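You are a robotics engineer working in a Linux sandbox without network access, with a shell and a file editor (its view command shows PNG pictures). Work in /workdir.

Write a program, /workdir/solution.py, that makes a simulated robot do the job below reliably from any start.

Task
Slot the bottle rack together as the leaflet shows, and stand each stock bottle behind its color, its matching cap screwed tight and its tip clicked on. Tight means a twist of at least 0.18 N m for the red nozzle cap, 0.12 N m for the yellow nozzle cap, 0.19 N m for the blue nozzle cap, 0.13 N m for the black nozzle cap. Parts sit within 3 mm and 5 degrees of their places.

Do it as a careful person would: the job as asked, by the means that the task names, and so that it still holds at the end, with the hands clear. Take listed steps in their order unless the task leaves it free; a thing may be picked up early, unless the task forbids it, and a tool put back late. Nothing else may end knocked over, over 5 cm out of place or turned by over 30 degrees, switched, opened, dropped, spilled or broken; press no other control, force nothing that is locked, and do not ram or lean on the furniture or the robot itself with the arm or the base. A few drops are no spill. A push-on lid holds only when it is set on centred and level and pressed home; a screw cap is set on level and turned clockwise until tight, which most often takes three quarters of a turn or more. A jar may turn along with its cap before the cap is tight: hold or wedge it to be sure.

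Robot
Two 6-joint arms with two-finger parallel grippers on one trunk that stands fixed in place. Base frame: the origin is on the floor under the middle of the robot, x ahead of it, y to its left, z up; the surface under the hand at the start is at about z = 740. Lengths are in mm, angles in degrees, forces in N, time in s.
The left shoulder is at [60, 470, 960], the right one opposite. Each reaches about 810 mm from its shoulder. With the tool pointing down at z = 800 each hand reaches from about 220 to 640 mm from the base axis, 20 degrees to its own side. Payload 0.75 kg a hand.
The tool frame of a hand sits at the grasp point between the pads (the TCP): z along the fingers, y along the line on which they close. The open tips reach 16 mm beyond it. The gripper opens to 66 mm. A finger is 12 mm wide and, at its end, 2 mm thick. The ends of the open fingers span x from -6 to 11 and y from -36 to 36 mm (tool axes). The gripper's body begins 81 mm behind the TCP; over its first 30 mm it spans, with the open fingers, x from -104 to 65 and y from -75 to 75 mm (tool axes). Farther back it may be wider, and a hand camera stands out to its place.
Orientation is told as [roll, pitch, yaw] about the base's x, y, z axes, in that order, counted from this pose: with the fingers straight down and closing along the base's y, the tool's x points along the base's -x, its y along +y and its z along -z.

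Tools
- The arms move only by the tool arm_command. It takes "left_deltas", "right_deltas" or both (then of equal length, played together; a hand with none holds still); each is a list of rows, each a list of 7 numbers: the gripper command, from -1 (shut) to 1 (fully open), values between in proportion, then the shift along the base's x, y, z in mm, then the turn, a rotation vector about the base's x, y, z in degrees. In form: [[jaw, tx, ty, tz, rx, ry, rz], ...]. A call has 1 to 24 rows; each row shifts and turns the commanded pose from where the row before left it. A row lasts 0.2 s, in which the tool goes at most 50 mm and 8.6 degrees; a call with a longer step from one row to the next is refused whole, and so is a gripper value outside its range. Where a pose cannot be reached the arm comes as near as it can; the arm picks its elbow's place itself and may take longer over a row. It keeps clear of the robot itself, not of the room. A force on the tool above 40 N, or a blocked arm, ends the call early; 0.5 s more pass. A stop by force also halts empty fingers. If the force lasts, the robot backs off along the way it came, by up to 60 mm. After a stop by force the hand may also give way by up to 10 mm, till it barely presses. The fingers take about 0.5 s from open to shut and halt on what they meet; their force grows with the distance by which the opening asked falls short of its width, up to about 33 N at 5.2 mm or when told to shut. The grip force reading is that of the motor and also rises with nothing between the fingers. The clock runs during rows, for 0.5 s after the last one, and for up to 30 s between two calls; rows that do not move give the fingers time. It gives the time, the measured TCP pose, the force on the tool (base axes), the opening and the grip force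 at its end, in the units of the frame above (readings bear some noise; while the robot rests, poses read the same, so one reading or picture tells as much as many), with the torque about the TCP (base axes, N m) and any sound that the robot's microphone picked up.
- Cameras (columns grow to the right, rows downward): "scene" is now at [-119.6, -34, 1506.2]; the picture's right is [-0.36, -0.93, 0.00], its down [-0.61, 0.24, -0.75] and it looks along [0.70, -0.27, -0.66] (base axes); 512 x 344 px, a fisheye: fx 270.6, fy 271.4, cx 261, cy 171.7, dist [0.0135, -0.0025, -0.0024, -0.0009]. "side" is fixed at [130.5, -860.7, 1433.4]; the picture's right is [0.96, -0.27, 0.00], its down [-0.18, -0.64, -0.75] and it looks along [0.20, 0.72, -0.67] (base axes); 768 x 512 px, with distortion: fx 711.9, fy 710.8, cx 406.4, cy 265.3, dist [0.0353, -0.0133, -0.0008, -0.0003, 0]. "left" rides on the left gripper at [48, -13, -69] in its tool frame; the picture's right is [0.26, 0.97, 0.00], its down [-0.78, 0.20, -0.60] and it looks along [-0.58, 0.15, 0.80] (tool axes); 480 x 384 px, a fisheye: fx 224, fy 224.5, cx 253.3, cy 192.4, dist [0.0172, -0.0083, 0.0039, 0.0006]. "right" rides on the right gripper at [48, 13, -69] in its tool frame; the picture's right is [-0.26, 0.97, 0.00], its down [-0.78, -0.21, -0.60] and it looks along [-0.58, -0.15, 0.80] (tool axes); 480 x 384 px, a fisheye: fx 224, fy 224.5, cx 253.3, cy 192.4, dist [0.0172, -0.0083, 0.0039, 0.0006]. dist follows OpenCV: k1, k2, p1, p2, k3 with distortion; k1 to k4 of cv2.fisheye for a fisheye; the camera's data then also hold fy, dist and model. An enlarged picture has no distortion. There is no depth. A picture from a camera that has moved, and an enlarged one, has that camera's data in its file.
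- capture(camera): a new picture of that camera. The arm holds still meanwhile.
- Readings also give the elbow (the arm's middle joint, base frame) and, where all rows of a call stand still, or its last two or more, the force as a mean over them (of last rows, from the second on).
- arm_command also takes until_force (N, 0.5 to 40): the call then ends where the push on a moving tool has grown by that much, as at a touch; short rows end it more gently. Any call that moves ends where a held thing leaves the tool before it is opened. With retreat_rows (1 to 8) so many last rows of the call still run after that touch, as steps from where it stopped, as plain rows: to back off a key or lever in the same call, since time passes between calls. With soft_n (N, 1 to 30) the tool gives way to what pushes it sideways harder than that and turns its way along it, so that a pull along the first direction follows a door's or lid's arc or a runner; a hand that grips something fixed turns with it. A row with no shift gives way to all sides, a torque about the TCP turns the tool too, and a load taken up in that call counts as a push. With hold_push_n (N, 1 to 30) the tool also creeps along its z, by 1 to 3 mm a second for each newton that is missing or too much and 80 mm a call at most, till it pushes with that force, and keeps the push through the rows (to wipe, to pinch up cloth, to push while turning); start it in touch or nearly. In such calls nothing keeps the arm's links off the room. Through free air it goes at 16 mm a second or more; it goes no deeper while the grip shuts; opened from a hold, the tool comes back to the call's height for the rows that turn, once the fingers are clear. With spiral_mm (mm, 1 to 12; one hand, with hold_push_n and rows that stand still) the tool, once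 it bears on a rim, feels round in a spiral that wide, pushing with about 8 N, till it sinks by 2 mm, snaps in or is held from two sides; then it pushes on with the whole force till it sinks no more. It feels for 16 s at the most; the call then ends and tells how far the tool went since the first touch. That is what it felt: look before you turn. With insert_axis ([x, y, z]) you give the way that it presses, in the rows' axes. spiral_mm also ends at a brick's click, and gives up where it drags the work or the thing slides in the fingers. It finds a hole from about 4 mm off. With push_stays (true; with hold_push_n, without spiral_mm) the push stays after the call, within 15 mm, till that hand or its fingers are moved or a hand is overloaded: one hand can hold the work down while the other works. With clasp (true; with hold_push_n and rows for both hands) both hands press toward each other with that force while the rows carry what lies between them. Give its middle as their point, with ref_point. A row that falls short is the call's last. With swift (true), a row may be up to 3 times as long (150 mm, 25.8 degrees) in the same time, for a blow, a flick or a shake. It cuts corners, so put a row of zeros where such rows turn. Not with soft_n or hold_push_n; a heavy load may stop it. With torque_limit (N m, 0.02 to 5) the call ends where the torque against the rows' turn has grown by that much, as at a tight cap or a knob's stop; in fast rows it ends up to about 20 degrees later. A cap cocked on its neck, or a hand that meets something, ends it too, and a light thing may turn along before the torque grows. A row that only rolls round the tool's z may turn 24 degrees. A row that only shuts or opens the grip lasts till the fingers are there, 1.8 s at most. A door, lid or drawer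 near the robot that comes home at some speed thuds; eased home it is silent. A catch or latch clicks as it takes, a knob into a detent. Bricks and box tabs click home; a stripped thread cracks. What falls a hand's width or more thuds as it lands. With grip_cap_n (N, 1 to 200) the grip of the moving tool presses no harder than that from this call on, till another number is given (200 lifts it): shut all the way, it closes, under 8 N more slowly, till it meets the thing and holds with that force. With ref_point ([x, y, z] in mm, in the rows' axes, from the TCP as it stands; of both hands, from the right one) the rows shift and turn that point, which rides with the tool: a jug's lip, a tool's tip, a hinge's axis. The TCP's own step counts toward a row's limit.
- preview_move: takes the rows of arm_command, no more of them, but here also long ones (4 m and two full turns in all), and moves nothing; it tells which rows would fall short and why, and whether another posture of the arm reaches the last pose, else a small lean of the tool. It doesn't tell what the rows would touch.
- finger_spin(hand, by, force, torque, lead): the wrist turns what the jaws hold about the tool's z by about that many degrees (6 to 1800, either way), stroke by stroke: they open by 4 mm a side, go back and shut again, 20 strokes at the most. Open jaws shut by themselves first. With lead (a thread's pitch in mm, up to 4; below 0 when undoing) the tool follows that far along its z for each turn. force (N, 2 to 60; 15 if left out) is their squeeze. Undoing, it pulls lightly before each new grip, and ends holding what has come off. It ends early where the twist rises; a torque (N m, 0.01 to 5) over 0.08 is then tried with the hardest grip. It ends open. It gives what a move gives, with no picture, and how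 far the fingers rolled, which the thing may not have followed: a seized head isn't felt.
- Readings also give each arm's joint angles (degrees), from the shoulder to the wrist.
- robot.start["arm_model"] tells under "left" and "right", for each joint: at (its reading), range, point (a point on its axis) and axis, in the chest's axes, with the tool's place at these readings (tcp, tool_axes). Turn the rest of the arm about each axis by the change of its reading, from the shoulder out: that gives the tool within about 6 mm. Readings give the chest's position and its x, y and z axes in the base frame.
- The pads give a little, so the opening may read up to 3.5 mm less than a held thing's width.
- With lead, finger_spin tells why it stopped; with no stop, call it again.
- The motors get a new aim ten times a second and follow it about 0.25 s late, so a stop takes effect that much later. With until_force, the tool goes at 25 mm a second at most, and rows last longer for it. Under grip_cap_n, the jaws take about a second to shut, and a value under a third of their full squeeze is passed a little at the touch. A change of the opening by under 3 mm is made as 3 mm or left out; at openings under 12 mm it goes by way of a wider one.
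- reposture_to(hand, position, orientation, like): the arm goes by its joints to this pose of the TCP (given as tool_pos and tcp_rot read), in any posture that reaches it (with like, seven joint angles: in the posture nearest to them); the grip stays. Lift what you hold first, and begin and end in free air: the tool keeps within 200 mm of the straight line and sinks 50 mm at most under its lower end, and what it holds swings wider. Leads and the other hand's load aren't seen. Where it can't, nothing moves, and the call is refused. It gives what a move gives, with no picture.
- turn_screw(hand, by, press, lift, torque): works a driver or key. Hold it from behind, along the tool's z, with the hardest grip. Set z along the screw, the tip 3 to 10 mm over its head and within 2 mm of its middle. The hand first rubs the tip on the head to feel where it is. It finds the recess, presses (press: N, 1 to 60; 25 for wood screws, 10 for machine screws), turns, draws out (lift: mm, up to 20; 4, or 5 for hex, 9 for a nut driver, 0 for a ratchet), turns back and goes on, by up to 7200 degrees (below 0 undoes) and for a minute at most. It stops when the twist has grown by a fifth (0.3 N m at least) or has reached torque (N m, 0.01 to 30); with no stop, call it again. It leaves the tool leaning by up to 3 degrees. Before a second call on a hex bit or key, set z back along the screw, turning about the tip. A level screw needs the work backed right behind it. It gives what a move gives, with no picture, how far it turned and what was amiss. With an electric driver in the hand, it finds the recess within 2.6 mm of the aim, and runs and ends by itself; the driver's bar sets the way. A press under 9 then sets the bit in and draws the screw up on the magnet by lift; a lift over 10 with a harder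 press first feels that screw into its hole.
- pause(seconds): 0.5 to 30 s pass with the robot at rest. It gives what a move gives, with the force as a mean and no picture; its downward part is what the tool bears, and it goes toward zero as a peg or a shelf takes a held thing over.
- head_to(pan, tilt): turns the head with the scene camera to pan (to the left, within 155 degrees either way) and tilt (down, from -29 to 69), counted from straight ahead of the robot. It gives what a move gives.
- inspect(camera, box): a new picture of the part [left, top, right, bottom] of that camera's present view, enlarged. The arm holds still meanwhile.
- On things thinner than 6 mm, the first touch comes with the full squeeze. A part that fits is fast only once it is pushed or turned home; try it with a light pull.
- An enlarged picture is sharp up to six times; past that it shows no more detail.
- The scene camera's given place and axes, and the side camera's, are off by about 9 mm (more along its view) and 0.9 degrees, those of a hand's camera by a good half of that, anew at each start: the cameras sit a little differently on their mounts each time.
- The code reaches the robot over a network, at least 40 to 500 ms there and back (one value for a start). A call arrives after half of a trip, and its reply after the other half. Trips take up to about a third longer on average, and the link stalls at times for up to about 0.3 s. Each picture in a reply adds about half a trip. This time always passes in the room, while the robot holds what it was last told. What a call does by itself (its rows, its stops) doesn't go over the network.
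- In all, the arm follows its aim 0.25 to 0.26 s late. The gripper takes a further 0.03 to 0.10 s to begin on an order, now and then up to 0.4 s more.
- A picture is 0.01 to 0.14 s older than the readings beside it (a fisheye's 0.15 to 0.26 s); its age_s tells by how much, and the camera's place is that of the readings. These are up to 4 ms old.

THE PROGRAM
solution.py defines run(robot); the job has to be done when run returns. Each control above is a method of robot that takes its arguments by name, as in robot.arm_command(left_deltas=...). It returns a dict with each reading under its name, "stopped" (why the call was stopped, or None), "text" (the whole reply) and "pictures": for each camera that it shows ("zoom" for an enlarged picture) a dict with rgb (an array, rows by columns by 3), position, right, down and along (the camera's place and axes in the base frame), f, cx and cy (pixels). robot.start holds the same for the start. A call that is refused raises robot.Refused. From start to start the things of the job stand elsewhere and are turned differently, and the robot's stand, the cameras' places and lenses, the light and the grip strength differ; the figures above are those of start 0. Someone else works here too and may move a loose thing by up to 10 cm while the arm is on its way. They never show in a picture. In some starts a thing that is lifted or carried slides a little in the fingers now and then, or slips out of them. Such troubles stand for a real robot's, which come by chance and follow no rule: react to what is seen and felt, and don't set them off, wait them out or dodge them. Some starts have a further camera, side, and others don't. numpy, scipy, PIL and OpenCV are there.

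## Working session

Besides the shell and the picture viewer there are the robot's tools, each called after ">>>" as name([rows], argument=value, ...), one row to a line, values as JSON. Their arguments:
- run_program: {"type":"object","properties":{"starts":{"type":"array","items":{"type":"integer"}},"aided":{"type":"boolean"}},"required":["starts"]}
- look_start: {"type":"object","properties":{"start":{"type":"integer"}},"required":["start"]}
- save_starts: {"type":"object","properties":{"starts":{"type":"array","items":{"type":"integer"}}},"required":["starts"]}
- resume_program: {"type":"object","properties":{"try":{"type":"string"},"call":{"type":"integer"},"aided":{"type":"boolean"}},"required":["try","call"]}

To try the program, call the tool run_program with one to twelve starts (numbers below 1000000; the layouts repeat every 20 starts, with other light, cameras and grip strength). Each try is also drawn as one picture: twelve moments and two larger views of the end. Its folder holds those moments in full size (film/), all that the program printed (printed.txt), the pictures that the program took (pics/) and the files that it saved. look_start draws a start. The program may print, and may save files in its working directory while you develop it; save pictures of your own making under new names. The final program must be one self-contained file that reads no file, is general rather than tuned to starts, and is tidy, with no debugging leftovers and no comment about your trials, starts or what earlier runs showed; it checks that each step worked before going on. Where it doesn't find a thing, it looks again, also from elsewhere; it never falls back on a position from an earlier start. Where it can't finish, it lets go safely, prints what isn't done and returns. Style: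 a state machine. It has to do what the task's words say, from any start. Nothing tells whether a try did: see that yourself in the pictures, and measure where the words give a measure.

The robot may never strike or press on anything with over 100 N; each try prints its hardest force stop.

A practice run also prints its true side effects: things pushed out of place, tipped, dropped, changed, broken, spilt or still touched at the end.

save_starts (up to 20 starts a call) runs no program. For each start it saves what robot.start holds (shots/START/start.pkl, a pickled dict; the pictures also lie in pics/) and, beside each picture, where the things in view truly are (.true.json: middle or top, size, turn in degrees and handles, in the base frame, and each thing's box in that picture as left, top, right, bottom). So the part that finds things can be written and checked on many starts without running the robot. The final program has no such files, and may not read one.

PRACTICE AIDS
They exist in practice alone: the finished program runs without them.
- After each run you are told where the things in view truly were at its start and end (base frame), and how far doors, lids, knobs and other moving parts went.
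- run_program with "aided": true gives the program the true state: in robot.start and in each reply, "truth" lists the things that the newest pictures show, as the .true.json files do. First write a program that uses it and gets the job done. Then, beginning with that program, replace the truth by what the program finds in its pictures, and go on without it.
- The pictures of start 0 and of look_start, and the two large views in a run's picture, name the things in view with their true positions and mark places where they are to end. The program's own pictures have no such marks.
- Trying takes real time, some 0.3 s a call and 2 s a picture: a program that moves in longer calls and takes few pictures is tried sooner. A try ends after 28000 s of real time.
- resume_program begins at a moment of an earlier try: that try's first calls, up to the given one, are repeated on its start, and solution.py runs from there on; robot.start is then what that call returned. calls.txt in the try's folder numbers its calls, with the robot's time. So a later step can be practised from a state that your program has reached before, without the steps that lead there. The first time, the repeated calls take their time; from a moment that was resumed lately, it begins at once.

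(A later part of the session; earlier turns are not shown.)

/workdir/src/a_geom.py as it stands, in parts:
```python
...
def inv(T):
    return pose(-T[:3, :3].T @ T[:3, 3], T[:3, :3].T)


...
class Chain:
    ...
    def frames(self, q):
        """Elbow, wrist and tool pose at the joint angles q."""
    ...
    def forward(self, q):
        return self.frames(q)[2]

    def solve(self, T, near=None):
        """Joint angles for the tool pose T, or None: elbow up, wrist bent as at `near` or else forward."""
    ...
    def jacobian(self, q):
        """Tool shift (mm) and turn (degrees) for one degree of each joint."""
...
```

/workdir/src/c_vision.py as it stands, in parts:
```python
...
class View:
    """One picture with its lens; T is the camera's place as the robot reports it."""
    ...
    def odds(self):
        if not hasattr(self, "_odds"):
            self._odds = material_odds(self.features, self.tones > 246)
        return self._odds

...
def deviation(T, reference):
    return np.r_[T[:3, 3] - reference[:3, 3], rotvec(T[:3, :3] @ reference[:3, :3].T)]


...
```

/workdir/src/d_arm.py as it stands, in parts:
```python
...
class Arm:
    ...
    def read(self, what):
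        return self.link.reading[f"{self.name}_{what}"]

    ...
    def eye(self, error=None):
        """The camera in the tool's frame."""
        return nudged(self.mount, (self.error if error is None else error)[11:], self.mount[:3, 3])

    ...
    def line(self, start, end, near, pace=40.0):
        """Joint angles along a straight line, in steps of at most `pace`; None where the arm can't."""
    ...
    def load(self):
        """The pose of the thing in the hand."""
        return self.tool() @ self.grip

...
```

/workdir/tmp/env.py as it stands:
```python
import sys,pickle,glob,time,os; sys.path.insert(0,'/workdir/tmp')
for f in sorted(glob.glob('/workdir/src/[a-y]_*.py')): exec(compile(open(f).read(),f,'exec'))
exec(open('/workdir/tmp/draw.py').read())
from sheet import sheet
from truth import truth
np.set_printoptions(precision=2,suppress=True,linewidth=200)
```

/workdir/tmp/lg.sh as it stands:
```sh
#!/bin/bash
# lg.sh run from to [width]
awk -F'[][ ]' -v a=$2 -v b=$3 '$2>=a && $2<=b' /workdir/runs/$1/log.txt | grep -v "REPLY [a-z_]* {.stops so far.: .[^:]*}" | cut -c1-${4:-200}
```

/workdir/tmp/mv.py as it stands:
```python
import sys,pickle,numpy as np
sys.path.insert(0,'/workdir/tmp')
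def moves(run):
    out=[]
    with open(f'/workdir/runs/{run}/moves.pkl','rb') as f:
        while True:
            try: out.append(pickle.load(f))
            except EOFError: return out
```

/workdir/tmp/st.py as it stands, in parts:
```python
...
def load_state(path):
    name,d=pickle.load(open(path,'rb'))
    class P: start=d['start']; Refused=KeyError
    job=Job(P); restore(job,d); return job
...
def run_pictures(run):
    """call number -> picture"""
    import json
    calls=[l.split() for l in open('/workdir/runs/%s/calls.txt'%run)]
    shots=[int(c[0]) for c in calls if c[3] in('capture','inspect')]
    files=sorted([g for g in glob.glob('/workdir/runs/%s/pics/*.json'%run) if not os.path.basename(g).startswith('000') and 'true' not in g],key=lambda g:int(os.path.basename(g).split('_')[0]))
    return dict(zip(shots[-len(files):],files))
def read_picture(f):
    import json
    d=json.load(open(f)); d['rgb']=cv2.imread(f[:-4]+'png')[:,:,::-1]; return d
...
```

View /workdir/tmp/s.png

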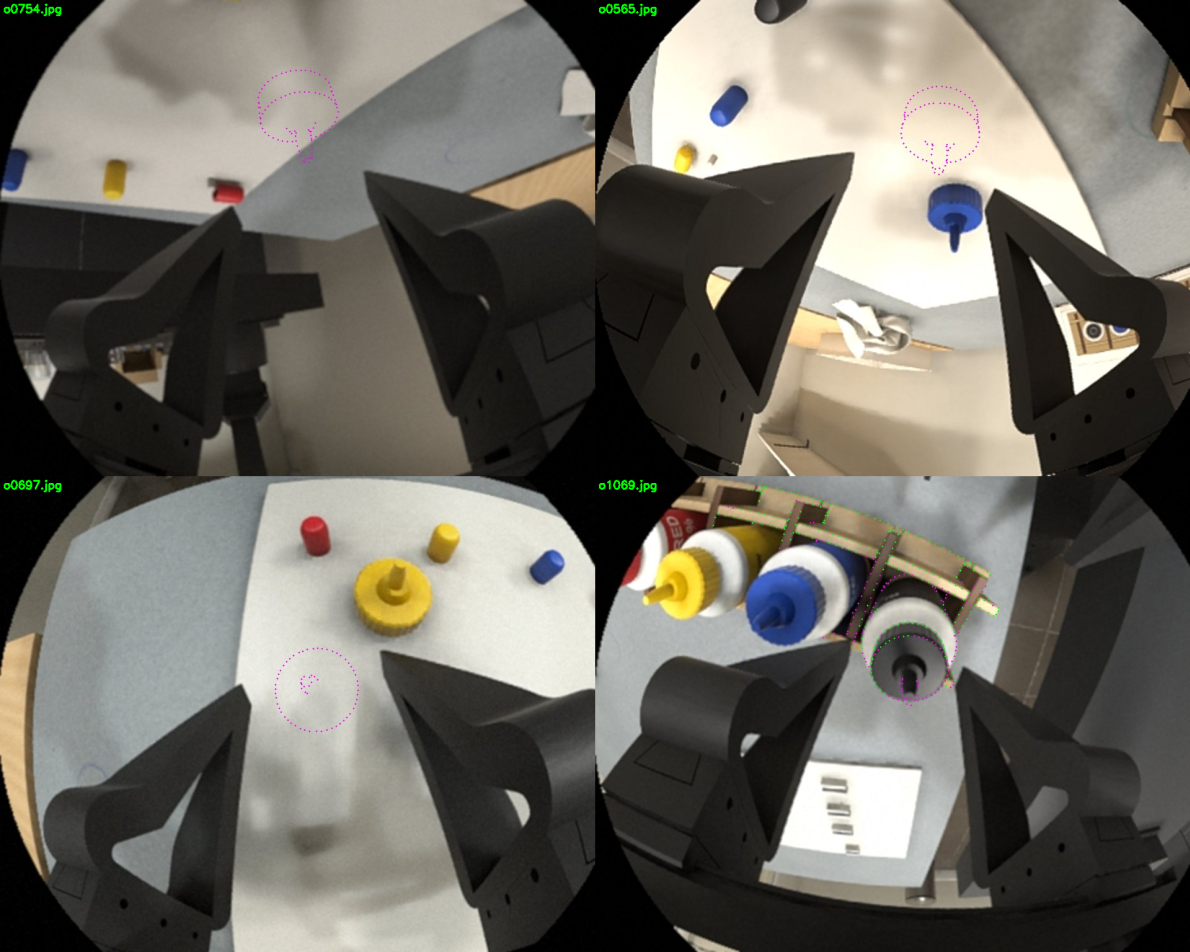

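```bash
cd /workdir; export OMP_NUM_THREADS=1 OPENBLAS_NUM_THREADS=1; cat > tmp/a2.py <<'E'
exec(open('/workdir/tmp/st.py').read())
for run,call,st,pts in (('024_start147',1069,'0693',[(884-595,670-476),(930-595,680-476),(905-595,630-476),(980-595,690-476),(910-595,610-476),(910-595,590-476)]),):
    job=load_state(f'runs/{run}/state_{st}.pkl'); v=View(read_picture(run_pictures(run)[call]),job.hands.left.cast)
    for u,w in pts:
        u,w=int(u/0.62/2),int(w/0.62/2); print(u,w,v.rgb[w,u],v.features[w,u],v.odds[w,u].round(2))
run='024_start142'; job=load_state(f'runs/{run}/state_1216.pkl'); v=View(read_picture(run_pictures(run)[1231]),job.hands.left.cast)
for u,w in [(205,125),(275,125),(260,150),(240,72),(150,150),(240,128)]:
    u,w=(u+300)//2,(w+60)//2; print(u,w,v.rgb[w,u],v.features[w,u],v.odds[w,u].round(2))
E
python3 tmp/a2.py; grep -h "look" runs/024_start*/log.txt | grep -oE "(base|rail|divider|(red|yellow|blue|black) (bottle|cap|tip)|HELD) [0-9.]+/[0-9]+" | python3 -c "
import sys,collections,numpy as np
d=collections.defaultdict(list)
for l in sys.stdin:
    *n,v=l.split(); a,s=v.split('/'); d[' '.join(n)].append((float(a),int(s)))
for k,v in sorted(d.items()):
    v=np.array(v); print(k,len(v),np.percentile(v[:,0],[2,10,50,90]).round(2),np.percentile(v[:,1],[2,10,50,90]).round())
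"
```

```text
233 156 [78 77 76] [ 0.04 -0.   -0.82] [0.01 0.01 0.   0.   0.   0.16 0.75 0.06]
270 164 [132 130 127] [ 0.04 -0.01 -0.33] [0.   0.   0.   0.   0.   0.   0.97 0.02]
250 124 [71 70 67] [ 0.04 -0.04 -0.91] [0.02 0.01 0.   0.   0.   0.3  0.62 0.04]
310 172 [44 43 39] [ 0.05 -0.06 -1.34] [0.01 0.02 0.   0.   0.   0.9  0.06 0.01]
254 108 [207 203 194] [ 0.04 -0.04  0.1 ] [0.01 0.   0.   0.   0.   0.   0.98 0.01]
254 91 [39 37 35] [ 0.08 -0.05 -1.45] [0.01 0.02 0.   0.   0.   0.93 0.03 0.  ]
252 92 [123 127 131] [-0.01  0.04 -0.28] [0.   0.   0.   0.   0.   0.   0.66 0.33]
287 92 [128 131 135] [-0.01  0.04 -0.25] [0.   0.   0.   0.   0.   0.   0.74 0.26]
280 105 [145 148 154] [-0.01  0.04 -0.13] [0.   0.   0.   0.   0.   0.   0.76 0.23]
270 66 [40 41 42] [ 0.    0.03 -1.3 ] [0.   0.   0.   0.   0.   0.87 0.07 0.04]
225 105 [156 167 173] [-0.05  0.04 -0.03] [0.   0.   0.   0.   0.   0.   0.26 0.74]
270 94 [35 36 36] [-0.01  0.02 -1.37] [0.   0.   0.   0.   0.   0.92 0.04 0.03]
HELD 353 [0.63 0.75 0.87 0.96] [ 11.  27.  95. 191.]
base 614 [0.63 0.72 0.83 0.95] [ 99. 170. 268. 558.]
black bottle 103 [0.29 0.43 0.65 0.81] [ 32.  37.  54. 154.]
black cap 70 [0.29 0.36 0.56 0.88] [44. 64. 86. 98.]
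black tip 30 [0.28 0.44 0.96 1.  ] [16. 18. 28. 35.]
blue bottle 81 [0.29 0.36 0.59 0.77] [ 37.  42.  64. 167.]
blue cap 59 [0.12 0.78 0.86 0.93] [56. 66. 88. 98.]
blue tip 12 [0.83 0.9  1.   1.  ] [15. 16. 30. 35.]
divider 98 [0.74 0.8  0.91 0.97] [ 73.  78.  90. 116.]
rail 24 [0.88 0.9  0.96 0.98] [130. 166. 184. 227.]
red bottle 98 [0.36 0.41 0.64 0.81] [ 27.  37. 116. 165.]
red cap 53 [0.75 0.78 0.89 0.97] [ 9. 52. 89. 99.]
red tip 15 [0.87 0.94 1.   1.  ] [15. 16. 20. 33.]
yellow bottle 80 [0.45 0.51 0.69 0.83] [ 11.  37.  52. 170.]
yellow cap 59 [0.09 0.62 0.84 0.97] [ 12.  51.  89. 101.]
yellow tip 12 [0.73 0.87 1.   1.  ] [16. 16. 28. 34.]
```

```bash
cd /workdir; tmp/lg.sh 024_start142 76 150 170 | grep -v "^\[[0-9 ]*\] calib"
```

```text
[76 186]   go 49.5 al-3.0 ac1.5 ro6.0 [-4.2  2.6 53.   6.3  0.  -0.2] [6.8, -5.6, 5.7]
[77 188]   go 49.5 al-3.0 ac1.5 ro6.0 [-4.1  2.8 53.   6.4  0.  -0.2] [5.8, -5.8, 6.3]
[78 189]   go 49.5 al-3.0 ac0.0 ro6.0 [-4.7  0.7 51.5  6.4  0.1  0.2] [11.9, -11.4, -1.8]
[79 191]   go 48.0 al-3.0 ac-1.5 ro6.0 [-4.5  0.7 51.4  6.4 -0.   0.4] [11.4, -11.0, -0.2]
[80 193]   go 47.9 al-3.0 ac-3.0 ro6.0 [-4.4 -0.4 49.6  6.5 -0.   0.4] [13.2, -12.3, -2.6]
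[81 194]   go 46.1 al-3.0 ac-4.5 ro6.0 [-4.2 -0.5 49.3  6.7 -0.1  0.4] [13.4, -12.0, -0.3]
[82 196]   go 45.8 al-3.0 ac-6.0 ro6.0 [-4.6 -1.7 49.1  6.7 -0.1  0.5] [13.5, -12.9, -1.2]
[83 197]   go 45.6 al-3.0 ac-7.5 ro6.0 [-4.8 -2.1 48.7  6.9 -0.1  0.4] [13.9, -11.9, -1.0]
[84 199]   go 47.7 al-3.0 [-1.6  1.8 52.1  0.5 -0.4 -0.4] [-13.4, 11.8, 0.1]
[85 201]   go 36.3 al-2.5 pi-5.0 [-0.5 -0.8 39.6  0.1 -4.9 -0.3] [9.3, -10.5, 1.0]
[86 201]   look base 0.95/386 [-1.7  1.8 -0.9  0.1 -0.3 -0.2] | HELD 0.92/77 [-0.8 -0.1 -0.6 -0.  -0.9 -0.1] [254]
[86 201]   BIAS divider [-0.8 -0.5  1.7] [-0.9 -0.9  1.1]
[87 204]   go 30.3 al-2.5 pi-5.0 [ 0.2  2.6 39.8  0.7 -5.3 -0.3] [1.6, -1.5, 8.7]
[88 206]   go 23.8 al-2.5 pi-5.0 [ 0.2  3.9 38.7  1.4 -5.1 -0.3] [4.7, -5.1, 15.3]
[89 209]   go 35.2 al-2.5 pi-5.0 [ 0.3  2.5 40.2  0.9 -4.8 -0.2] [-4.7, 4.0, -3.1]
[90 211]   go 36.7 al-1.0 pi-5.0 [ 0.4  1.4 39.4  0.4 -4.9  0.1] [-11.7, 10.5, 0.8]
[91 212]   go 35.9 al0.5 pi-5.0 [ 1.1  1.3 38.9  0.2 -4.8  0.1] [-13.3, 11.8, 0.9]
[92 214]   go 35.4 al2.0 pi-5.0 [ 1.1  1.6 38.7  0.1 -4.8  0.2] [-12.8, 11.9, 2.4]
[93 215]   go 35.2 al3.5 pi-5.0 [ 1.4  2.3 38.4 -0.  -4.7  0.4] [-13.0, 13.2, 3.1]
[94 217]   go 34.9 al5.0 pi-5.0 [ 1.4  2.4 38.2 -0.  -4.6  0.5] [-5.2, 5.3, 2.9]
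[95 219]   go 36.3 al-3.5 pi-5.0 [ 0.8  1.3 37.8  0.5 -4.7 -0.1] [14.1, -15.3, -0.6]
[96 219]   look base 0.94/381 [-1.   0.9 -1.  -0.  -0.3  0. ] | HELD 0.93/80 [-0.2 -0.1 -0.5 -0.  -0.3  0.1] [247]
[96 219]   BIAS divider [-0.4  0.1  1.3] [-0.5 -0.   0.8]
[97 221]   go 30.3 al-3.5 pi-5.0 [ 0.9  2.7 36.9  0.8 -5.  -0.3] [11.5, -12.6, 2.4]
[98 223]   go 23.8 al-3.5 pi-5.0 [ 1.1  3.6 35.8  1.3 -5.5 -0.6] [5.0, -7.1, 13.5]
[99 226]   go 32.3 al-3.5 pi-5.0 [-4.8  4.7 43.2  0.8 -5.4  0.1] [-14.4, 13.0, -1.1]
[100 229]   go 39.7 al-2.0 pi-5.0 [-2.5  3.7 44.7  0.8 -5.1  0.5] [-3.2, 3.7, -2.6]
[101 230]   go 41.2 al-0.5 pi-5.0 [-2.8  1.5 40.1 -0.1 -5.   0.7] [-11.5, 11.3, -2.2]
[102 233]   go 36.6 al1.0 pi-5.0 [-1.8  0.4 36.4 -0.2 -4.8  0.7] [-11.6, 12.0, 2.4]
[103 235]   go 32.9 al2.5 pi-5.0 [-1.6  1.5 35.4 -0.1 -4.8  0.8] [2.9, 0.0, 6.2]
[104 236]   go 31.9 al4.0 pi-5.0 [-1.6  2.7 34.5 -0.  -4.8  0.8] [-13.2, 13.7, 2.9]
[105 238]   go 36.3 al-2.5 pi-5.0 [-1.5  2.3 34.1  0.2 -5.   0.1] [13.9, -13.3, -1.7]
[106 238]   look base 0.93/380 [-1.   3.  -1.  -0.  -0.2  0.7] | HELD 0.96/81 [ 0.8 -0.3 -1.   0.2  1.   0.1] [247]
[106 238]   BIAS divider [-0.5  0.3  1.2] [-0.7  0.6  0.2]
[107 241]   go 30.3 al-2.5 pi-5.0 [ 1.5  3.6 34.2  0.9 -5.2 -0.3] [3.4, -5.9, 1.2]
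[108 242]   go 23.8 al-2.5 pi-5.0 [ 2.   3.6 33.3  0.9 -5.3 -0.3] [-5.9, 4.5, 9.3]
[109 245]   go 29.8 al-2.5 pi-5.0 [-3.5  3.4 36.   0.7 -5.2  0.2] [-8.6, 8.0, -2.0]
[110 247]   go 32.5 al-1.0 pi-5.0 [-1.8  3.7 37.4  0.7 -5.2  0.3] [4.7, -4.0, -1.7]
[111 249]   go 33.9 al0.5 pi-5.0 [-0.1  3.4 41.4  0.7 -5.1  0.3] [-8.8, 8.3, -2.4]
[112 251]   go 37.9 al2.0 pi-5.0 [ 0.3  5.3 45.3  1.  -5.2  0.3] [-1.2, 2.0, -1.0]
[113 253]   go 41.8 al3.5 pi-5.0 [ 1.   5.9 52.   1.  -5.2  0.5] [-10.0, 9.7, -2.5]
[114 255]   go 48.5 al5.0 pi-5.0 [ 1.9  5.3 54.1  1.  -5.1  0.5] [0.5, 0.8, -1.1]
[115 257]   go 36.3 al-3.5 pi-5.0 [-0.2  0.9 36.7  0.3 -5.1  0.1] [12.0, -13.2, -0.7]
[116 257]   look base 0.95/388 [ 0.5  1.3 -1.   0.1 -0.3  0.4] | HELD 0.95/81 [ 1.8 -0.2 -1.   0.2  2.2  0.5] [258]
[116 257]   BIAS divider [ 0.6 -0.7  1. ] [ 0.5  0.  -0.1]
[117 260]   go 30.3 al-3.5 pi-5.0 [ 0.1  1.6 35.7  0.4 -5.1 -0.2] [9.6, -10.4, 3.2]
[118 262]   go 23.8 al-3.5 pi-5.0 [ 0.2  2.9 33.4  0.9 -5.3 -0. ] [2.2, -2.2, 11.2]
[119 264]   go 29.9 al-3.5 pi-5.0 [-3.7  3.1 36.8  0.7 -5.1  0.6] [-8.6, 6.2, -3.4]
[120 266]   go 33.3 al-2.0 pi-5.0 [-3.4  5.6 45.2  1.  -5.1  0.8] [-10.8, 10.5, -0.8]
[121 269]   go 41.7 al-0.5 pi-5.0 [-2.8  5.1 50.3  0.8 -5.1  0.7] [-8.2, 8.4, -1.5]
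[122 271]   go 46.8 al1.0 pi-5.0 [-2.   5.6 53.3  0.9 -5.   0.7] [6.9, -4.7, -1.2]
[123 273]   go 49.8 al2.5 pi-5.0 [ 1.5  5.3 60.2  1.  -5.1  0.4] [-10.2, 8.9, -1.9]
[124 276]   go 56.7 al4.0 pi-5.0 [ 2.8  5.4 65.1  1.  -5.1  0.4] [2.8, -1.0, 0.0]
[124 276] STATE RECOVER slot in divider 1 the notches of the divider do not meet
[126 280] STATE FIT slot in divider 1 
[128 281]   look base 0.96/424 [ 2.5  1.  -1.1 -0.  -0.2  1.1] | HELD 0.89/81 [ 1.4  0.1 -0.8 -0.   1.8  0.8] [275, 275]
[128 281]   BIAS divider [-0.7 -0.1  1.1] [-0.5  0.5  0.1]
[129 284]   go 62.0 al-3.0 ac1.5 ro6.0 [-3.8  0.4 59.6  6.  -0.1  0.1] [13.6, -11.3, -1.8]
[130 284]   look base 0.93/431 [-0.1 -0.1 -0.6 -0.2 -0.4  0.1] | HELD 0.94/79 [ 1.9 -0.3 -1.3  0.3  2.4  0.5] [269]
[130 284]   BIAS divider [ 0.  -0.9  1.2] [-0.3 -0.2 -0.2]
[134 290]   hover [-2.7  2.1 59.4  6.2 -0.2  0.2]
[135 292]   go 49.5 al-3.0 ac1.5 ro6.0 [-3.5  3.8 54.1  6.5  0.   0.4] [0.2, -0.5, 5.6]
[136 294]   go 50.6 al-3.0 ac1.5 ro6.0 [-3.6  3.7 54.6  6.5  0.   0.4] [0.2, 0.6, -4.2]
[137 295]   go 51.1 al-3.0 ac0.0 ro6.0 [-4.   2.8 54.6  6.3  0.1  0.4] [4.0, -3.3, -2.0]
[138 297]   go 51.1 al-3.0 ac-1.5 ro6.0 [-3.6  2.6 54.   6.5  0.   0.4] [12.5, -11.1, -0.2]
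[139 298]   go 50.5 al-3.0 ac-3.0 ro6.0 [-3.7  0.2 52.6  6.3  0.1  0.4] [11.5, -10.6, -1.1]
[140 300]   go 49.1 al-3.0 ac-4.5 ro6.0 [-3.9 -0.2 50.1  6.4  0.1  0.4] [13.1, -11.4, -1.5]
[141 302]   go 46.6 al-3.0 ac-6.0 ro6.0 [-4.2 -1.3 49.9  6.8  0.   0.4] [13.4, -11.0, -1.3]
[142 303]   go 46.4 al-3.0 ac-7.5 ro6.0 [-4.5 -2.5 49.5  6.8  0.   0.5] [12.9, -10.8, -1.4]
[143 305]   go 46.0 al-3.0 ac-9.0 ro6.0 [-4.6 -3.1 49.4  6.8  0.   0.4] [11.7, -11.5, -0.7]
[144 307]   go 62.0 al-3.0 ac1.5 ro6.0 [-2.7  3.4 64.4  6.6 -0.2 -0.1] [-11.8, 9.5, 0.1]
[145 307]   look base 0.92/453 [-1.9  1.  -1.1 -0.3 -0.2 -0.1] | HELD 0.95/81 [ 1.4 -0.1 -1.4 -0.   1.8  0.4] [279]
[145 307]   BIAS divider [ 0.2 -0.1  1.1] [-0.1  0.3 -0.4]
[147 310]   hover [-3.   1.  59.1  5.9 -0.2  0.1]
[148 312]   go 49.5 al-3.0 ac1.5 ro6.0 [-2.2  2.5 54.5  6.2 -0.1  0.1] [0.8, -0.4, 6.3]
[149 314]   go 51.0 al-3.0 ac1.5 ro6.0 [-1.9  3.6 56.3  6.4 -0.   0.2] [-0.9, 1.9, -1.3]
[150 315]   go 52.8 al-3.0 ac0.0 ro6.0 [-2.2  2.8 54.9  6.6 -0.   0.2] [11.9, -11.4, 0.7]
```

```bash
cd /workdir; export OMP_NUM_THREADS=1 OPENBLAS_NUM_THREADS=1; cat > tmp/a3.py <<'E'
exec(open('/workdir/tmp/st.py').read()); exec(open('/workdir/tmp/mv.py').read())
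import matplotlib
E
python3 -c "import matplotlib" ; cat > tmp/a3.py <<'E'
exec(open('/workdir/tmp/st.py').read()); exec(open('/workdir/tmp/mv.py').read())
def grav(ch,q):
    """height derivative of elbow, wrist, tcp, tool x offset per joint (mm/deg)"""
    def hs(q):
        e,w,T=ch.frames(q); return np.array([e[2],w[2],T[2,3],T[2,0]*100])
    h=hs(q); return np.array([(hs(q+0.01*np.eye(6)[j])-h)/0.01 for j in range(6)])
for s in (140,142,145,147,151,156):
  run='024_start%d'%s
  job=load_state(sorted(glob.glob(f'runs/{run}/state_*.pkl'))[1])
  M=moves(run)
  for arm in job.hands.arms:
    rows=[m for m in M if m[1]==arm.name and not m[3] and (m[2] in (None,'cap','tip'))]
    G=np.array([grav(arm.chain,m[8]) for m in rows])
    R=np.array([m[6][-1]-m[8] for m in rows]); W=np.array([m[10] for m in rows]); D=np.array([m[8]-m[4] for m in rows])
    out=[]
    for j in range(6):
        use=(np.abs(D[:,j])>1.0)&(np.sign(D[:,j])==W[:,j])
        A=np.c_[W[use,j],np.ones(use.sum()),G[use,j]]; y=R[use,j]
        w=np.ones(len(y))
        for _ in range(5):
            c=np.linalg.solve((A.T*w)@A+1e-3*np.eye(6),(A.T*w)@y); e=y-A@c; w=1/(1+(e/0.15)**2)
        out.append('j%d n%d fr %.2f c %.2f g %s res %.2f/%.2f'%(j,use.sum(),c[0],c[1],c[2:].round(2),np.median(abs(e)),np.percentile(abs(e),90)))
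    print(s,arm.name); print('  '+'\n  '.join(out[k] for k in (0,1,2,4)))
  if s==145: break
E
python3 tmp/a3.py
```

```text
140 left
  j0 n32 fr 0.08 c -0.10 g [0. 0. 0. 0.] res 0.18/0.35
  j1 n85 fr 0.77 c -0.95 g [ 0.46 -0.34  0.18  0.07] res 0.11/0.34
  j2 n91 fr 0.50 c 0.59 g [ 0.    0.38 -0.05 -0.05] res 0.20/0.69
  j4 n109 fr 0.16 c 0.44 g [0.   0.   0.67 0.02] res 0.20/0.51
140 right
  j0 n72 fr 0.20 c -0.05 g [0. 0. 0. 0.] res 0.10/0.32
  j1 n126 fr 0.71 c 0.22 g [ 0.18  0.07  0.04 -0.06] res 0.15/0.43
  j2 n105 fr 0.44 c -0.00 g [ 0.    0.11 -0.08 -0.03] res 0.26/0.75
  j4 n148 fr 0.16 c -0.21 g [ 0.    0.    0.13 -0.1 ] res 0.20/0.52
142 left
  j0 n43 fr 0.23 c -0.00 g [0. 0. 0. 0.] res 0.07/0.37
  j1 n134 fr 0.75 c -1.59 g [ 0.44 -0.21 -0.05 -0.06] res 0.16/0.49
  j2 n128 fr 0.33 c 2.35 g [ 0.    0.65 -0.01  0.08] res 0.29/0.72
  j4 n153 fr 0.08 c 0.14 g [ 0.    0.    0.05 -0.1 ] res 0.22/0.56
142 right
  j0 n43 fr 0.20 c -0.06 g [0. 0. 0. 0.] res 0.08/0.37
  j1 n83 fr 0.77 c -0.34 g [ 0.32 -0.05 -0.   -0.11] res 0.15/0.49
  j2 n82 fr 0.38 c 0.12 g [ 0.    0.12  0.02 -0.04] res 0.24/0.80
  j4 n98 fr 0.12 c 0.03 g [0.  0.  0.1 0. ] res 0.19/0.59
145 left
  j0 n33 fr 0.14 c 0.02 g [0. 0. 0. 0.] res 0.15/0.41
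  j1 n109 fr 0.67 c -0.25 g [ 0.11 -0.15  0.2   0.03] res 0.12/0.39
  j2 n93 fr 0.37 c -0.56 g [ 0.    0.14 -0.15 -0.08] res 0.21/0.81
  j4 n128 fr 0.10 c 0.03 g [0.   0.   0.25 0.06] res 0.21/0.60
145 right
  j0 n34 fr 0.16 c -0.05 g [0. 0. 0. 0.] res 0.12/0.46
  j1 n88 fr 0.84 c -0.07 g [-0.04  0.07  0.05  0.07] res 0.17/0.45
  j2 n79 fr 0.46 c -0.16 g [0.   0.13 0.06 0.02] res 0.30/0.93
  j4 n101 fr 0.14 c 0.20 g [ 0.    0.    0.06 -0.01] res 0.22/0.56Traceback (most recent call last):
  File "<string>", line 1, in <module>
    import matplotlib
ModuleNotFoundError: No module named 'matplotlib'
```

```bash
cd /workdir; export OMP_NUM_THREADS=1 OPENBLAS_NUM_THREADS=1; cat > tmp/a4.py <<'E'
exec(open('/workdir/tmp/st.py').read()); exec(open('/workdir/tmp/mv.py').read())
run,a,b=sys.argv[1],int(sys.argv[2]),int(sys.argv[3])
f=lambda v:' '.join('%5.2f'%x for x in v[[0,1,2,4]])
for c,name,held,touch,before,old,aims,goal,q,sag,way in moves(run):
    if a<=c<=b: print(c,int(touch),'daim',f(aims[-1]-old),'| dq',f(q-before),'| aim-q',f(aims[-1]-q),'| goal-q',f(goal-q),'| sag',f(sag)[6:17],len(aims))
print(q.round())
E
python3 tmp/a4.py 024_start142 68 135
```

```text
68 0 daim  0.00  0.00  0.68  0.49 | dq -0.00 -0.03  0.04  0.36 | aim-q -0.20 -1.90 -0.38  0.19 | goal-q  0.01  0.06  0.04 -0.04 | sag -1.12 -0.86 1
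70 0 daim  0.00 -1.50 -1.58  2.37 | dq -0.03 -1.20 -0.78  2.18 | aim-q -0.18 -2.17 -1.20  0.27 | goal-q  0.02 -0.35  0.08  0.07 | sag -1.12 -0.83 6
71 0 daim  0.00 -2.14 -1.73  3.95 | dq -0.06 -2.66 -0.98  3.75 | aim-q -0.12 -1.66 -1.95  0.47 | goal-q  0.05  0.38 -0.72  0.23 | sag -1.33 -0.79 4
72 0 daim 38.44 14.71 -32.60 18.46 | dq 38.33 14.17 -34.74 19.52 | aim-q -0.02 -1.11  0.19 -0.60 | goal-q -0.28 -0.73  1.85 -0.98 | sag -1.10 -1.22 2
74 0 daim  2.98 -8.60 18.21 -14.55 | dq  2.68 -7.65 19.19 -15.28 | aim-q  0.29 -2.06 -0.79  0.13 | goal-q  0.19  0.18 -0.61  0.60 | sag -1.53 -0.62 5
76 1 daim  0.00  1.58  1.97 -2.32 | dq  0.06 -0.09  1.71 -2.04 | aim-q  0.23 -0.39 -0.52 -0.14 | goal-q  0.10  0.33  0.02 -0.04 | sag -1.42 -0.99 6
77 1 daim  0.00  0.00  0.00  0.00 | dq  0.02 -0.08  0.15 -0.17 | aim-q  0.21 -0.31 -0.68  0.03 | goal-q  0.09  0.40 -0.13  0.13 | sag -1.42 -0.99 2
78 1 daim  0.00 -1.85  0.84 -0.39 | dq  0.01 -0.55  1.35 -0.74 | aim-q  0.19 -1.61 -1.19  0.38 | goal-q  0.11  0.52 -0.64  0.48 | sag -1.42 -0.99 3
79 1 daim  0.15 -0.34  0.94 -0.59 | dq -0.01 -0.01  0.03 -0.04 | aim-q  0.36 -1.95 -0.27 -0.17 | goal-q  0.17  0.18  0.27 -0.07 | sag -1.42 -0.99 4
80 1 daim  0.06 -0.41  0.81 -0.39 | dq  0.06 -0.31  0.95 -0.71 | aim-q  0.36 -2.05 -0.42  0.16 | goal-q  0.15  0.08  0.13  0.26 | sag -1.42 -0.99 3
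81 1 daim  0.04 -0.30  0.93 -0.61 | dq  0.00 -0.27  0.61 -0.56 | aim-q  0.40 -2.08 -0.10  0.10 | goal-q  0.19  0.05  0.44  0.21 | sag -1.42 -0.99 4
82 1 daim  0.04 -0.38  0.80 -0.41 | dq  0.00 -0.34  0.68 -0.33 | aim-q  0.44 -2.12  0.02  0.02 | goal-q  0.22  0.01  0.56  0.13 | sag -1.42 -0.99 3
83 1 daim  0.04 -0.38  0.77 -0.38 | dq  0.02 -0.33  0.72 -0.58 | aim-q  0.46 -2.18  0.06  0.22 | goal-q  0.25 -0.04  0.61  0.33 | sag -1.42 -0.99 3
84 0 daim -1.39 13.31 -24.65 17.62 | dq -0.67 11.59 -23.50 17.70 | aim-q -0.26 -0.45 -1.09  0.14 | goal-q  0.01  0.26  0.33 -0.01 | sag -1.42 -0.99 4
85 1 daim -2.04 -3.58  7.79 -6.04 | dq -1.78 -2.40  7.09 -5.53 | aim-q -0.52 -1.63 -0.39 -0.37 | goal-q -0.26  0.35 -0.05 -0.25 | sag -1.27 -0.79 4
87 1 daim  0.78  1.67  0.84 -0.50 | dq  0.17 -0.00  0.16 -0.34 | aim-q  0.08  0.05  0.29 -0.53 | goal-q -0.13  0.60  0.64 -0.42 | sag -1.27 -0.79 4
88 1 daim  0.00  0.33  0.60 -0.93 | dq  0.13 -0.57  1.33 -1.39 | aim-q -0.05  0.94 -0.44 -0.07 | goal-q -0.27  1.50 -0.09  0.04 | sag -1.27 -0.79 4
89 1 daim  0.00 -1.97 -1.98  1.91 | dq  0.10  0.57 -1.41  1.51 | aim-q -0.15 -1.60 -1.01  0.33 | goal-q -0.37  0.38  0.22  0.19 | sag -1.27 -0.79 13
90 1 daim  0.14  1.51 -0.46  0.37 | dq -0.06  0.44 -0.72  0.73 | aim-q  0.05 -0.53 -0.75 -0.02 | goal-q -0.16  0.02  0.48 -0.17 | sag -1.27 -0.79 4
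91 1 daim  0.14  0.19 -0.22  0.04 | dq  0.08  0.48 -0.85  0.59 | aim-q  0.11 -0.83 -0.11 -0.57 | goal-q -0.11 -0.27  1.11 -0.72 | sag -1.27 -0.79 3
92 1 daim  0.14  0.18 -0.25  0.08 | dq -0.01  0.33 -0.61  0.38 | aim-q  0.27 -0.98  0.24 -0.87 | goal-q  0.05 -0.42  1.47 -1.02 | sag -1.27 -0.79 3
93 1 daim  0.14  0.17 -0.29  0.13 | dq  0.05  0.59 -1.10  0.64 | aim-q  0.36 -1.40  1.05 -1.38 | goal-q  0.15 -0.84  2.28 -1.52 | sag -1.27 -0.79 3
94 1 daim  0.14  0.18 -0.29  0.12 | dq  0.03  0.13 -0.21  0.11 | aim-q  0.47 -1.35  0.98 -1.37 | goal-q  0.25 -0.79  2.20 -1.52 | sag -1.27 -0.79 3
95 1 daim -1.29 -2.36  2.45 -0.92 | dq -0.02 -1.54  3.10 -2.08 | aim-q -0.80 -2.17  0.32 -0.22 | goal-q -0.53 -0.20  0.67 -0.11 | sag -1.27 -0.79 3
97 1 daim -0.24 -0.60  2.27 -1.87 | dq -0.32 -1.07  2.20 -1.76 | aim-q -0.72 -1.71  0.39 -0.33 | goal-q -0.46  0.27  0.74 -0.22 | sag -1.27 -0.79 3
98 1 daim  0.00  1.77  0.56 -0.91 | dq -0.16 -0.61  1.44 -1.44 | aim-q -0.56  0.68 -0.48  0.19 | goal-q -0.30  1.23 -0.14  0.31 | sag -1.27 -0.79 4
99 1 daim  0.00 -1.87 -1.63  1.46 | dq -0.59  0.43 -2.30  2.37 | aim-q  0.03 -1.62  0.19 -0.72 | goal-q  0.29  0.35  1.41 -0.87 | sag -1.27 -0.79 10
100 1 daim  0.62 -0.21 -1.03  1.24 | dq  0.32 -0.07 -0.15  0.37 | aim-q  0.33 -1.76 -0.69  0.15 | goal-q  0.12  0.21  0.53  0.01 | sag -1.27 -0.79 9
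101 1 daim  0.14  1.47 -0.44  0.37 | dq  0.00  0.99 -1.05  0.99 | aim-q  0.47 -1.27 -0.08 -0.47 | goal-q  0.26 -0.69  1.14 -0.62 | sag -1.27 -0.79 4
102 1 daim  0.14  0.37  1.10 -0.81 | dq  0.19  0.04  0.63 -0.52 | aim-q  0.42 -0.95  0.39 -0.76 | goal-q  0.21 -0.39  0.73 -0.65 | sag -1.27 -0.79 7
103 1 daim  0.11  0.31  0.08 -0.41 | dq  0.01  0.35 -0.50  0.05 | aim-q  0.53 -0.98  0.96 -1.22 | goal-q  0.34 -0.43  1.33 -1.10 | sag -1.27 -0.79 6
104 1 daim  0.17  0.19 -1.05  0.00 | dq -0.02  0.36 -0.53  0.08 | aim-q  0.72 -1.15  0.45 -1.29 | goal-q  0.51 -0.59  1.67 -1.18 | sag -1.27 -0.79 4
105 1 daim -1.10 -2.24  1.65  0.00 | dq -0.04 -0.71  1.47 -1.10 | aim-q -0.34 -2.69  0.63 -0.19 | goal-q -0.08 -0.71  0.98 -0.05 | sag -1.27 -0.79 3
107 1 daim -0.74 -1.43  4.00 -3.03 | dq -0.53 -2.19  4.33 -3.34 | aim-q -0.55 -1.93  0.30  0.11 | goal-q -0.29  0.05  0.64  0.23 | sag -1.27 -0.79 4
108 1 daim  0.00  1.80  0.52 -0.90 | dq  0.01  0.06  0.07 -0.15 | aim-q -0.56 -0.19  0.75 -0.63 | goal-q -0.30  0.37  1.09 -0.52 | sag -1.27 -0.79 4
109 1 daim  0.00 -1.77 -1.35  1.09 | dq -0.50 -0.37  0.19  0.40 | aim-q -0.06 -1.59 -0.79  0.06 | goal-q  0.20  0.38  0.43 -0.09 | sag -1.27 -0.79 8
110 1 daim  0.62  0.00 -0.47  0.50 | dq  0.16  0.15 -0.56  0.40 | aim-q  0.41 -1.74 -0.70  0.15 | goal-q  0.19  0.21  0.53  0.00 | sag -1.27 -0.79 5
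111 1 daim  0.14  0.00 -0.37  0.32 | dq  0.22 -0.14 -0.50  0.66 | aim-q  0.33 -1.60 -0.56 -0.20 | goal-q  0.12  0.39  0.66 -0.34 | sag -1.27 -0.79 4
112 1 daim  0.12 -0.03 -0.62  0.70 | dq -0.01  0.01 -0.76  0.43 | aim-q  0.46 -1.64 -0.43  0.07 | goal-q  0.27  0.31  0.80 -0.08 | sag -1.27 -0.79 6
113 1 daim  0.17 -0.07 -0.65  0.70 | dq  0.06  0.01 -1.30  1.29 | aim-q  0.57 -1.72  0.22 -0.52 | goal-q  0.36  0.25  1.45 -0.66 | sag -1.27 -0.79 6
114 1 daim  0.12 -0.13 -1.00  1.15 | dq  0.14 -0.17 -0.08  0.27 | aim-q  0.55 -1.68 -0.70  0.36 | goal-q  0.36  0.28  0.53  0.22 | sag -1.27 -0.79 8
115 1 daim -1.28 -0.20  3.58 -2.79 | dq -0.15  0.17  3.00 -2.46 | aim-q -0.57 -2.05 -0.12  0.03 | goal-q -0.31 -0.08  0.23  0.15 | sag -1.27 -0.79 4
117 1 daim -0.59 -0.07  1.29 -1.36 | dq -0.58 -0.26  0.66 -0.69 | aim-q -0.57 -1.86  0.51 -0.64 | goal-q -0.31  0.09  0.86 -0.53 | sag -1.27 -0.79 4
118 1 daim  0.00  1.78  0.51 -0.89 | dq -0.04 -0.29  1.02 -1.27 | aim-q -0.53  0.21  0.00 -0.26 | goal-q -0.27  0.76  0.35 -0.15 | sag -1.27 -0.79 4
119 1 daim  0.00 -1.78 -1.36  1.10 | dq -0.32  0.01 -0.69  1.01 | aim-q -0.21 -1.59 -0.66 -0.17 | goal-q  0.05  0.39  0.57 -0.32 | sag -1.27 -0.79 8
120 1 daim  0.63 -0.07 -0.51  0.58 | dq  0.02  0.01 -1.63  1.33 | aim-q  0.39 -1.67  0.46 -0.91 | goal-q  0.18  0.31  1.69 -1.06 | sag -1.27 -0.79 5
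121 1 daim  0.13 -0.31 -1.02  1.32 | dq  0.05 -0.02 -0.94  1.16 | aim-q  0.48 -1.96  0.39 -0.75 | goal-q  0.28  0.02  1.61 -0.89 | sag -1.27 -0.79 10
122 1 daim  0.16 -0.11 -0.78  0.88 | dq  0.08 -0.01 -0.56  0.47 | aim-q  0.56 -2.05  0.17 -0.33 | goal-q  0.35 -0.08  1.39 -0.48 | sag -1.27 -0.79 7
123 1 daim  0.15  0.00 -0.59  0.58 | dq  0.32 -0.20 -0.94  1.01 | aim-q  0.39 -1.86  0.52 -0.77 | goal-q  0.18  0.12  1.75 -0.91 | sag -1.27 -0.79 5
124 1 daim  0.15 -0.11 -1.10  1.22 | dq  0.13  0.02 -0.98  0.95 | aim-q  0.41 -1.99  0.40 -0.50 | goal-q  0.19 -0.01  1.63 -0.65 | sag -1.27 -0.79 9
125 0 daim  0.00 -5.99 -3.51  8.54 | dq  0.20 -4.47 -4.06  8.88 | aim-q  0.21 -3.52  0.95 -0.83 | goal-q -0.22 -1.54  2.17 -0.98 | sag -1.27 -0.79 7
127 0 daim  1.69  6.50 -2.11 -2.36 | dq  1.56  6.66 -3.02 -1.59 | aim-q  0.12 -1.28  0.29 -0.78 | goal-q -0.12 -0.89  1.38 -0.65 | sag -1.10 -0.65 2
129 0 daim  0.18 -9.64 20.15 -16.66 | dq  0.04 -8.81 20.97 -17.59 | aim-q  0.27 -2.11 -0.53  0.15 | goal-q  0.10  0.24 -0.92  0.67 | sag -1.64 -0.05 5
131 0 daim  0.00 -0.17 -0.56 -0.50 | dq  0.03 -0.11 -0.11 -0.31 | aim-q  0.24 -2.16 -0.98 -0.05 | goal-q -0.02  0.04  0.06  0.07 | sag -1.49 -0.60 1
132 0 daim -0.54  0.00  0.89  0.33 | dq  0.02  0.02 -0.17  0.70 | aim-q -0.32 -2.18  0.08 -0.42 | goal-q -0.06 -0.01  0.20 -0.60 | sag -1.47 -0.56 1
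133 0 daim  0.00  1.47 -0.02 -0.46 | dq -0.07 -0.04  0.67 -0.54 | aim-q -0.25 -0.66 -0.60 -0.34 | goal-q  0.05  0.09 -0.61  0.10 | sag -1.47 -0.44 1
134 0 daim  0.00 -1.96  0.86 -1.07 | dq -0.06 -0.54  0.81 -1.39 | aim-q -0.19 -2.09 -0.56 -0.02 | goal-q  0.05  0.04 -0.20  0.36 | sag -1.41 -0.80 1
135 1 daim  0.00  2.06  0.76 -1.25 | dq  0.02  0.43  0.25 -0.87 | aim-q -0.21 -0.46 -0.05 -0.41 | goal-q  0.03  0.22  0.43 -0.24 | sag -1.39 -0.92 6
[-65.  -6.  90.   3.  98. -19.]
```

```bash
cd /workdir; export OMP_NUM_THREADS=1 OPENBLAS_NUM_THREADS=1; cat > tmp/a4.py <<'E'
exec(open('/workdir/tmp/st.py').read()); exec(open('/workdir/tmp/mv.py').read())
run,a,b=sys.argv[1],int(sys.argv[2]),int(sys.argv[3])
job=load_state(sorted(glob.glob(f'runs/{run}/state_*.pkl'))[1])
f=lambda v:' '.join('%5.1f'%x for x in v)
for c,name,held,touch,before,old,aims,goal,q,sag,way in moves(run):
    if a<=c<=b:
        ch=getattr(job.hands,name).chain
        print(c,name[0],int(touch),'q',f(q),'| T',f(ch.forward(q)[:3,3]),'| T-aim',f(deviation(ch.forward(q),ch.forward(aims[-1]))))
E
python3 tmp/a4.py 024_start142 110 130; ls runs/024_start142/ | grep -v "^o0\|^o1\|^state"
```

```text
110 l 1 q  41.8  55.9  41.6   1.8  80.5 -74.5 | T 493.0  75.2 840.0 | T-aim  -1.6   6.6 -21.6   1.5   1.7  -0.0
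111 l 1 q  42.0  55.8  41.1   1.7  81.2 -74.2 | T 491.8  73.8 844.0 | T-aim  -2.0   6.5 -19.6   1.6   1.7   0.0
112 l 1 q  42.0  55.8  40.4   1.7  81.6 -74.2 | T 493.0  72.8 847.9 | T-aim  -0.0   6.4 -19.2   1.3   1.5   0.1
113 l 1 q  42.0  55.8  39.1   1.7  82.9 -74.0 | T 493.1  71.9 854.6 | T-aim   1.2   6.9 -16.6   1.4   1.5   0.2
114 l 1 q  42.2  55.6  39.0   1.5  83.2 -73.8 | T 492.1  71.3 856.7 | T-aim   1.1   7.2 -21.1   1.4   1.4   0.2
115 l 1 q  42.0  55.8  42.0   1.7  80.7 -74.4 | T 490.0  74.8 839.3 | T-aim  -7.2  -1.5 -21.6   1.4   1.6  -0.0
117 l 1 q  41.4  55.5  42.7   2.8  80.0 -74.7 | T 491.7  76.3 838.7 | T-aim  -6.8  -2.0 -16.4   1.3   1.5  -1.0
118 l 1 q  41.4  55.2  43.7   2.8  78.8 -74.5 | T 492.4  76.0 836.4 | T-aim  -4.2  -4.0   2.1  -0.0   0.1  -0.8
119 l 1 q  41.1  55.2  43.0   2.7  79.8 -74.2 | T 494.4  79.1 839.8 | T-aim  -6.2   2.6 -19.9   1.6   1.8  -0.2
120 l 1 q  41.1  55.3  41.3   2.6  81.1 -74.0 | T 496.1  77.8 848.2 | T-aim  -0.3   6.2 -14.9   1.5   1.5   0.4
121 l 1 q  41.2  55.2  40.4   2.6  82.3 -74.0 | T 495.5  77.4 853.3 | T-aim   0.2   6.8 -18.2   1.6   1.7   0.4
122 l 1 q  41.2  55.2  39.8   2.6  82.7 -73.9 | T 495.5  76.5 856.3 | T-aim   1.3   7.1 -20.3   1.6   1.6   0.4
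123 l 1 q  41.5  55.0  38.9   2.7  83.7 -73.9 | T 493.5  73.6 863.2 | T-aim   0.2   5.5 -16.4   1.4   1.5   0.0
124 l 1 q  41.7  55.1  37.9   2.7  84.7 -73.8 | T 492.9  72.4 868.1 | T-aim   0.7   5.4 -18.4   1.4   1.5   0.1
125 l 0 q  41.9  50.6  33.9   2.6  93.6 -73.6 | T 482.3  79.6 934.1 | T-aim   1.2   2.6 -30.4   2.4   2.4   0.1
127 l 0 q  43.4  57.3  30.8  -2.2  92.0 -72.6 | T 489.4  73.9 882.6 | T-aim  -1.7   3.2 -11.6   1.2   1.3  -0.1
129 l 0 q  43.5  48.5  51.8  -4.0  74.4 -69.2 | T 488.7  82.1 862.7 | T-aim  -2.1   5.0 -24.3   1.6   1.9   0.0
calls.txt
film
film.png
log.txt
moves.pkl
pics
printed.txt
solution.py
```

View /workdir/runs/024_start142/o0116.jpg

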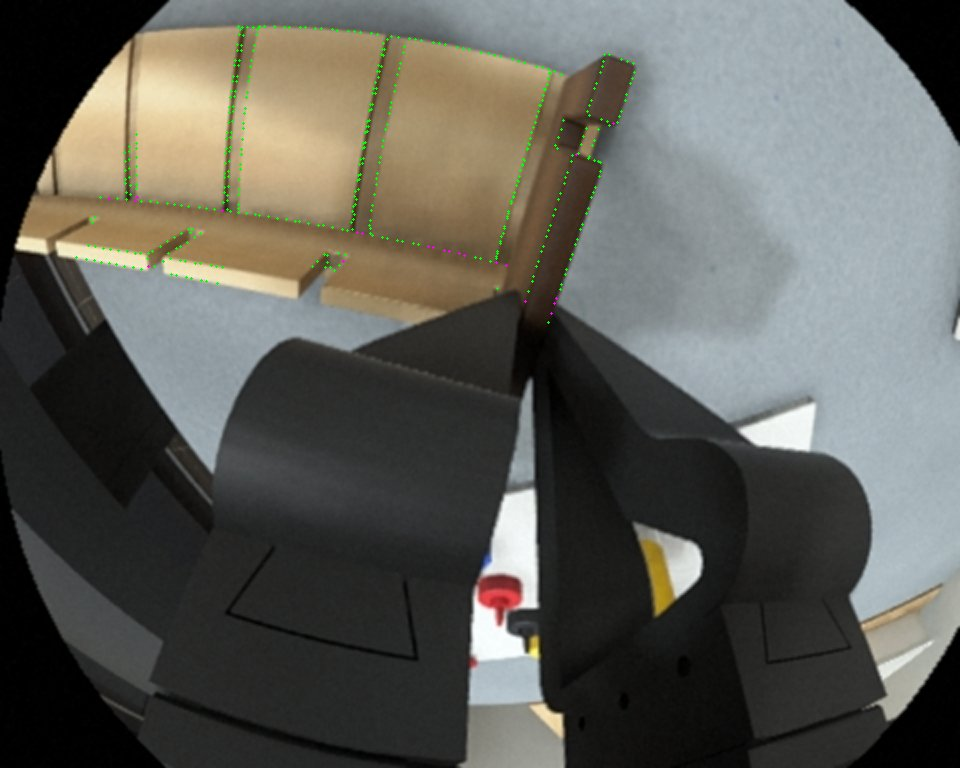

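```bash
cd /workdir; export OMP_NUM_THREADS=1 OPENBLAS_NUM_THREADS=1; cat > tmp/a5.py <<'E'
exec(open('/workdir/tmp/st.py').read()); exec(open('/workdir/tmp/mv.py').read())
def grav(ch,q):
    def hs(q):
        e,w,T=ch.frames(q); return np.array([e[2],w[2],T[2,3],T[2,0]*100])
    h=hs(q); return np.array([(hs(q+0.01*np.eye(6)[j])-h)/0.01 for j in range(6)])
data={}
for s in (140,142,145,147,151,156):
  run='024_start%d'%s
  job=load_state(sorted(glob.glob(f'runs/{run}/state_*.pkl'))[1])
  M=moves(run)
  for arm in job.hands.arms:
    rows=[m for m in M if m[1]==arm.name]
    data[s,arm.name]=dict(call=np.array([m[0] for m in rows]),touch=np.array([m[3] for m in rows]),held=[m[2] for m in rows],
       G=np.array([grav(arm.chain,m[8]) for m in rows]),R=np.array([m[6][-1]-m[8] for m in rows]),W=np.array([m[10] for m in rows]),D=np.array([m[8]-m[4] for m in rows]),
       q=np.array([m[8] for m in rows]),Ji=np.array([np.linalg.inv(arm.chain.jacobian(m[8])) for m in rows]),n=np.array([len(m[6]) for m in rows]),
       last=np.array([ (np.vstack([m[5],m[6]])[-1]-np.vstack([m[5],m[5],m[6]])[-3]) for m in rows]),sag=np.array([m[9] for m in rows]),crook=arm.chain.crook)
pickle.dump(data,open('/tmp/moves_all.pkl','wb')); print(arm.chain.crook,arm.chain.upper,arm.chain.fore,arm.chain.hand)
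E
python3 tmp/a5.py; cat > tmp/a6.py <<'E'
import pickle,numpy as np,cv2
data=pickle.load(open('/tmp/moves_all.pkl','rb'))
def scatter(x,y,c,xr,yr,title):
    im=np.full((260,390,3),255,np.uint8)
    for v in np.arange(np.ceil(yr[0]),yr[1]): cv2.line(im,(0,int(260-(v-yr[0])/(yr[1]-yr[0])*260)),(390,int(260-(v-yr[0])/(yr[1]-yr[0])*260)),(200,200,200) if v else (0,0,0))
    for a,b,k in zip(x,y,c): cv2.circle(im,(int((a-xr[0])/(xr[1]-xr[0])*390),int(260-(b-yr[0])/(yr[1]-yr[0])*260)),2,(0,0,255) if k>0 else (255,0,0),-1)
    cv2.putText(im,title,(5,14),0,0.45,(0,0,0)); cv2.rectangle(im,(0,0),(389,259),(0,0,0)); return im
if __name__=='__main__':
  rows=[]
  for key in [(142,'left'),(142,'right'),(147,'left')]:
    d=data[key]; r=[]
    for j,yr in ((1,(-3.2,1)),(2,(-2.5,2)),(4,(-2,2))):
        use=~d['touch']&(np.abs(d['D'][:,j])>0.7)&(np.sign(d['D'][:,j])==d['W'][:,j])
        r.append(scatter(d['q'][use,2],d['R'][use,j],d['W'][use,j],(20,150),yr,'%s j%d vs q2 20..150'%(key,j)))
    rows.append(np.hstack(r))
  cv2.imwrite('/workdir/tmp/s.png',np.vstack(rows))
E
python3 tmp/a6.py
```

```text
11.229426465007784 305.83279745638794 299.9867497073829 199.7468898381149
```

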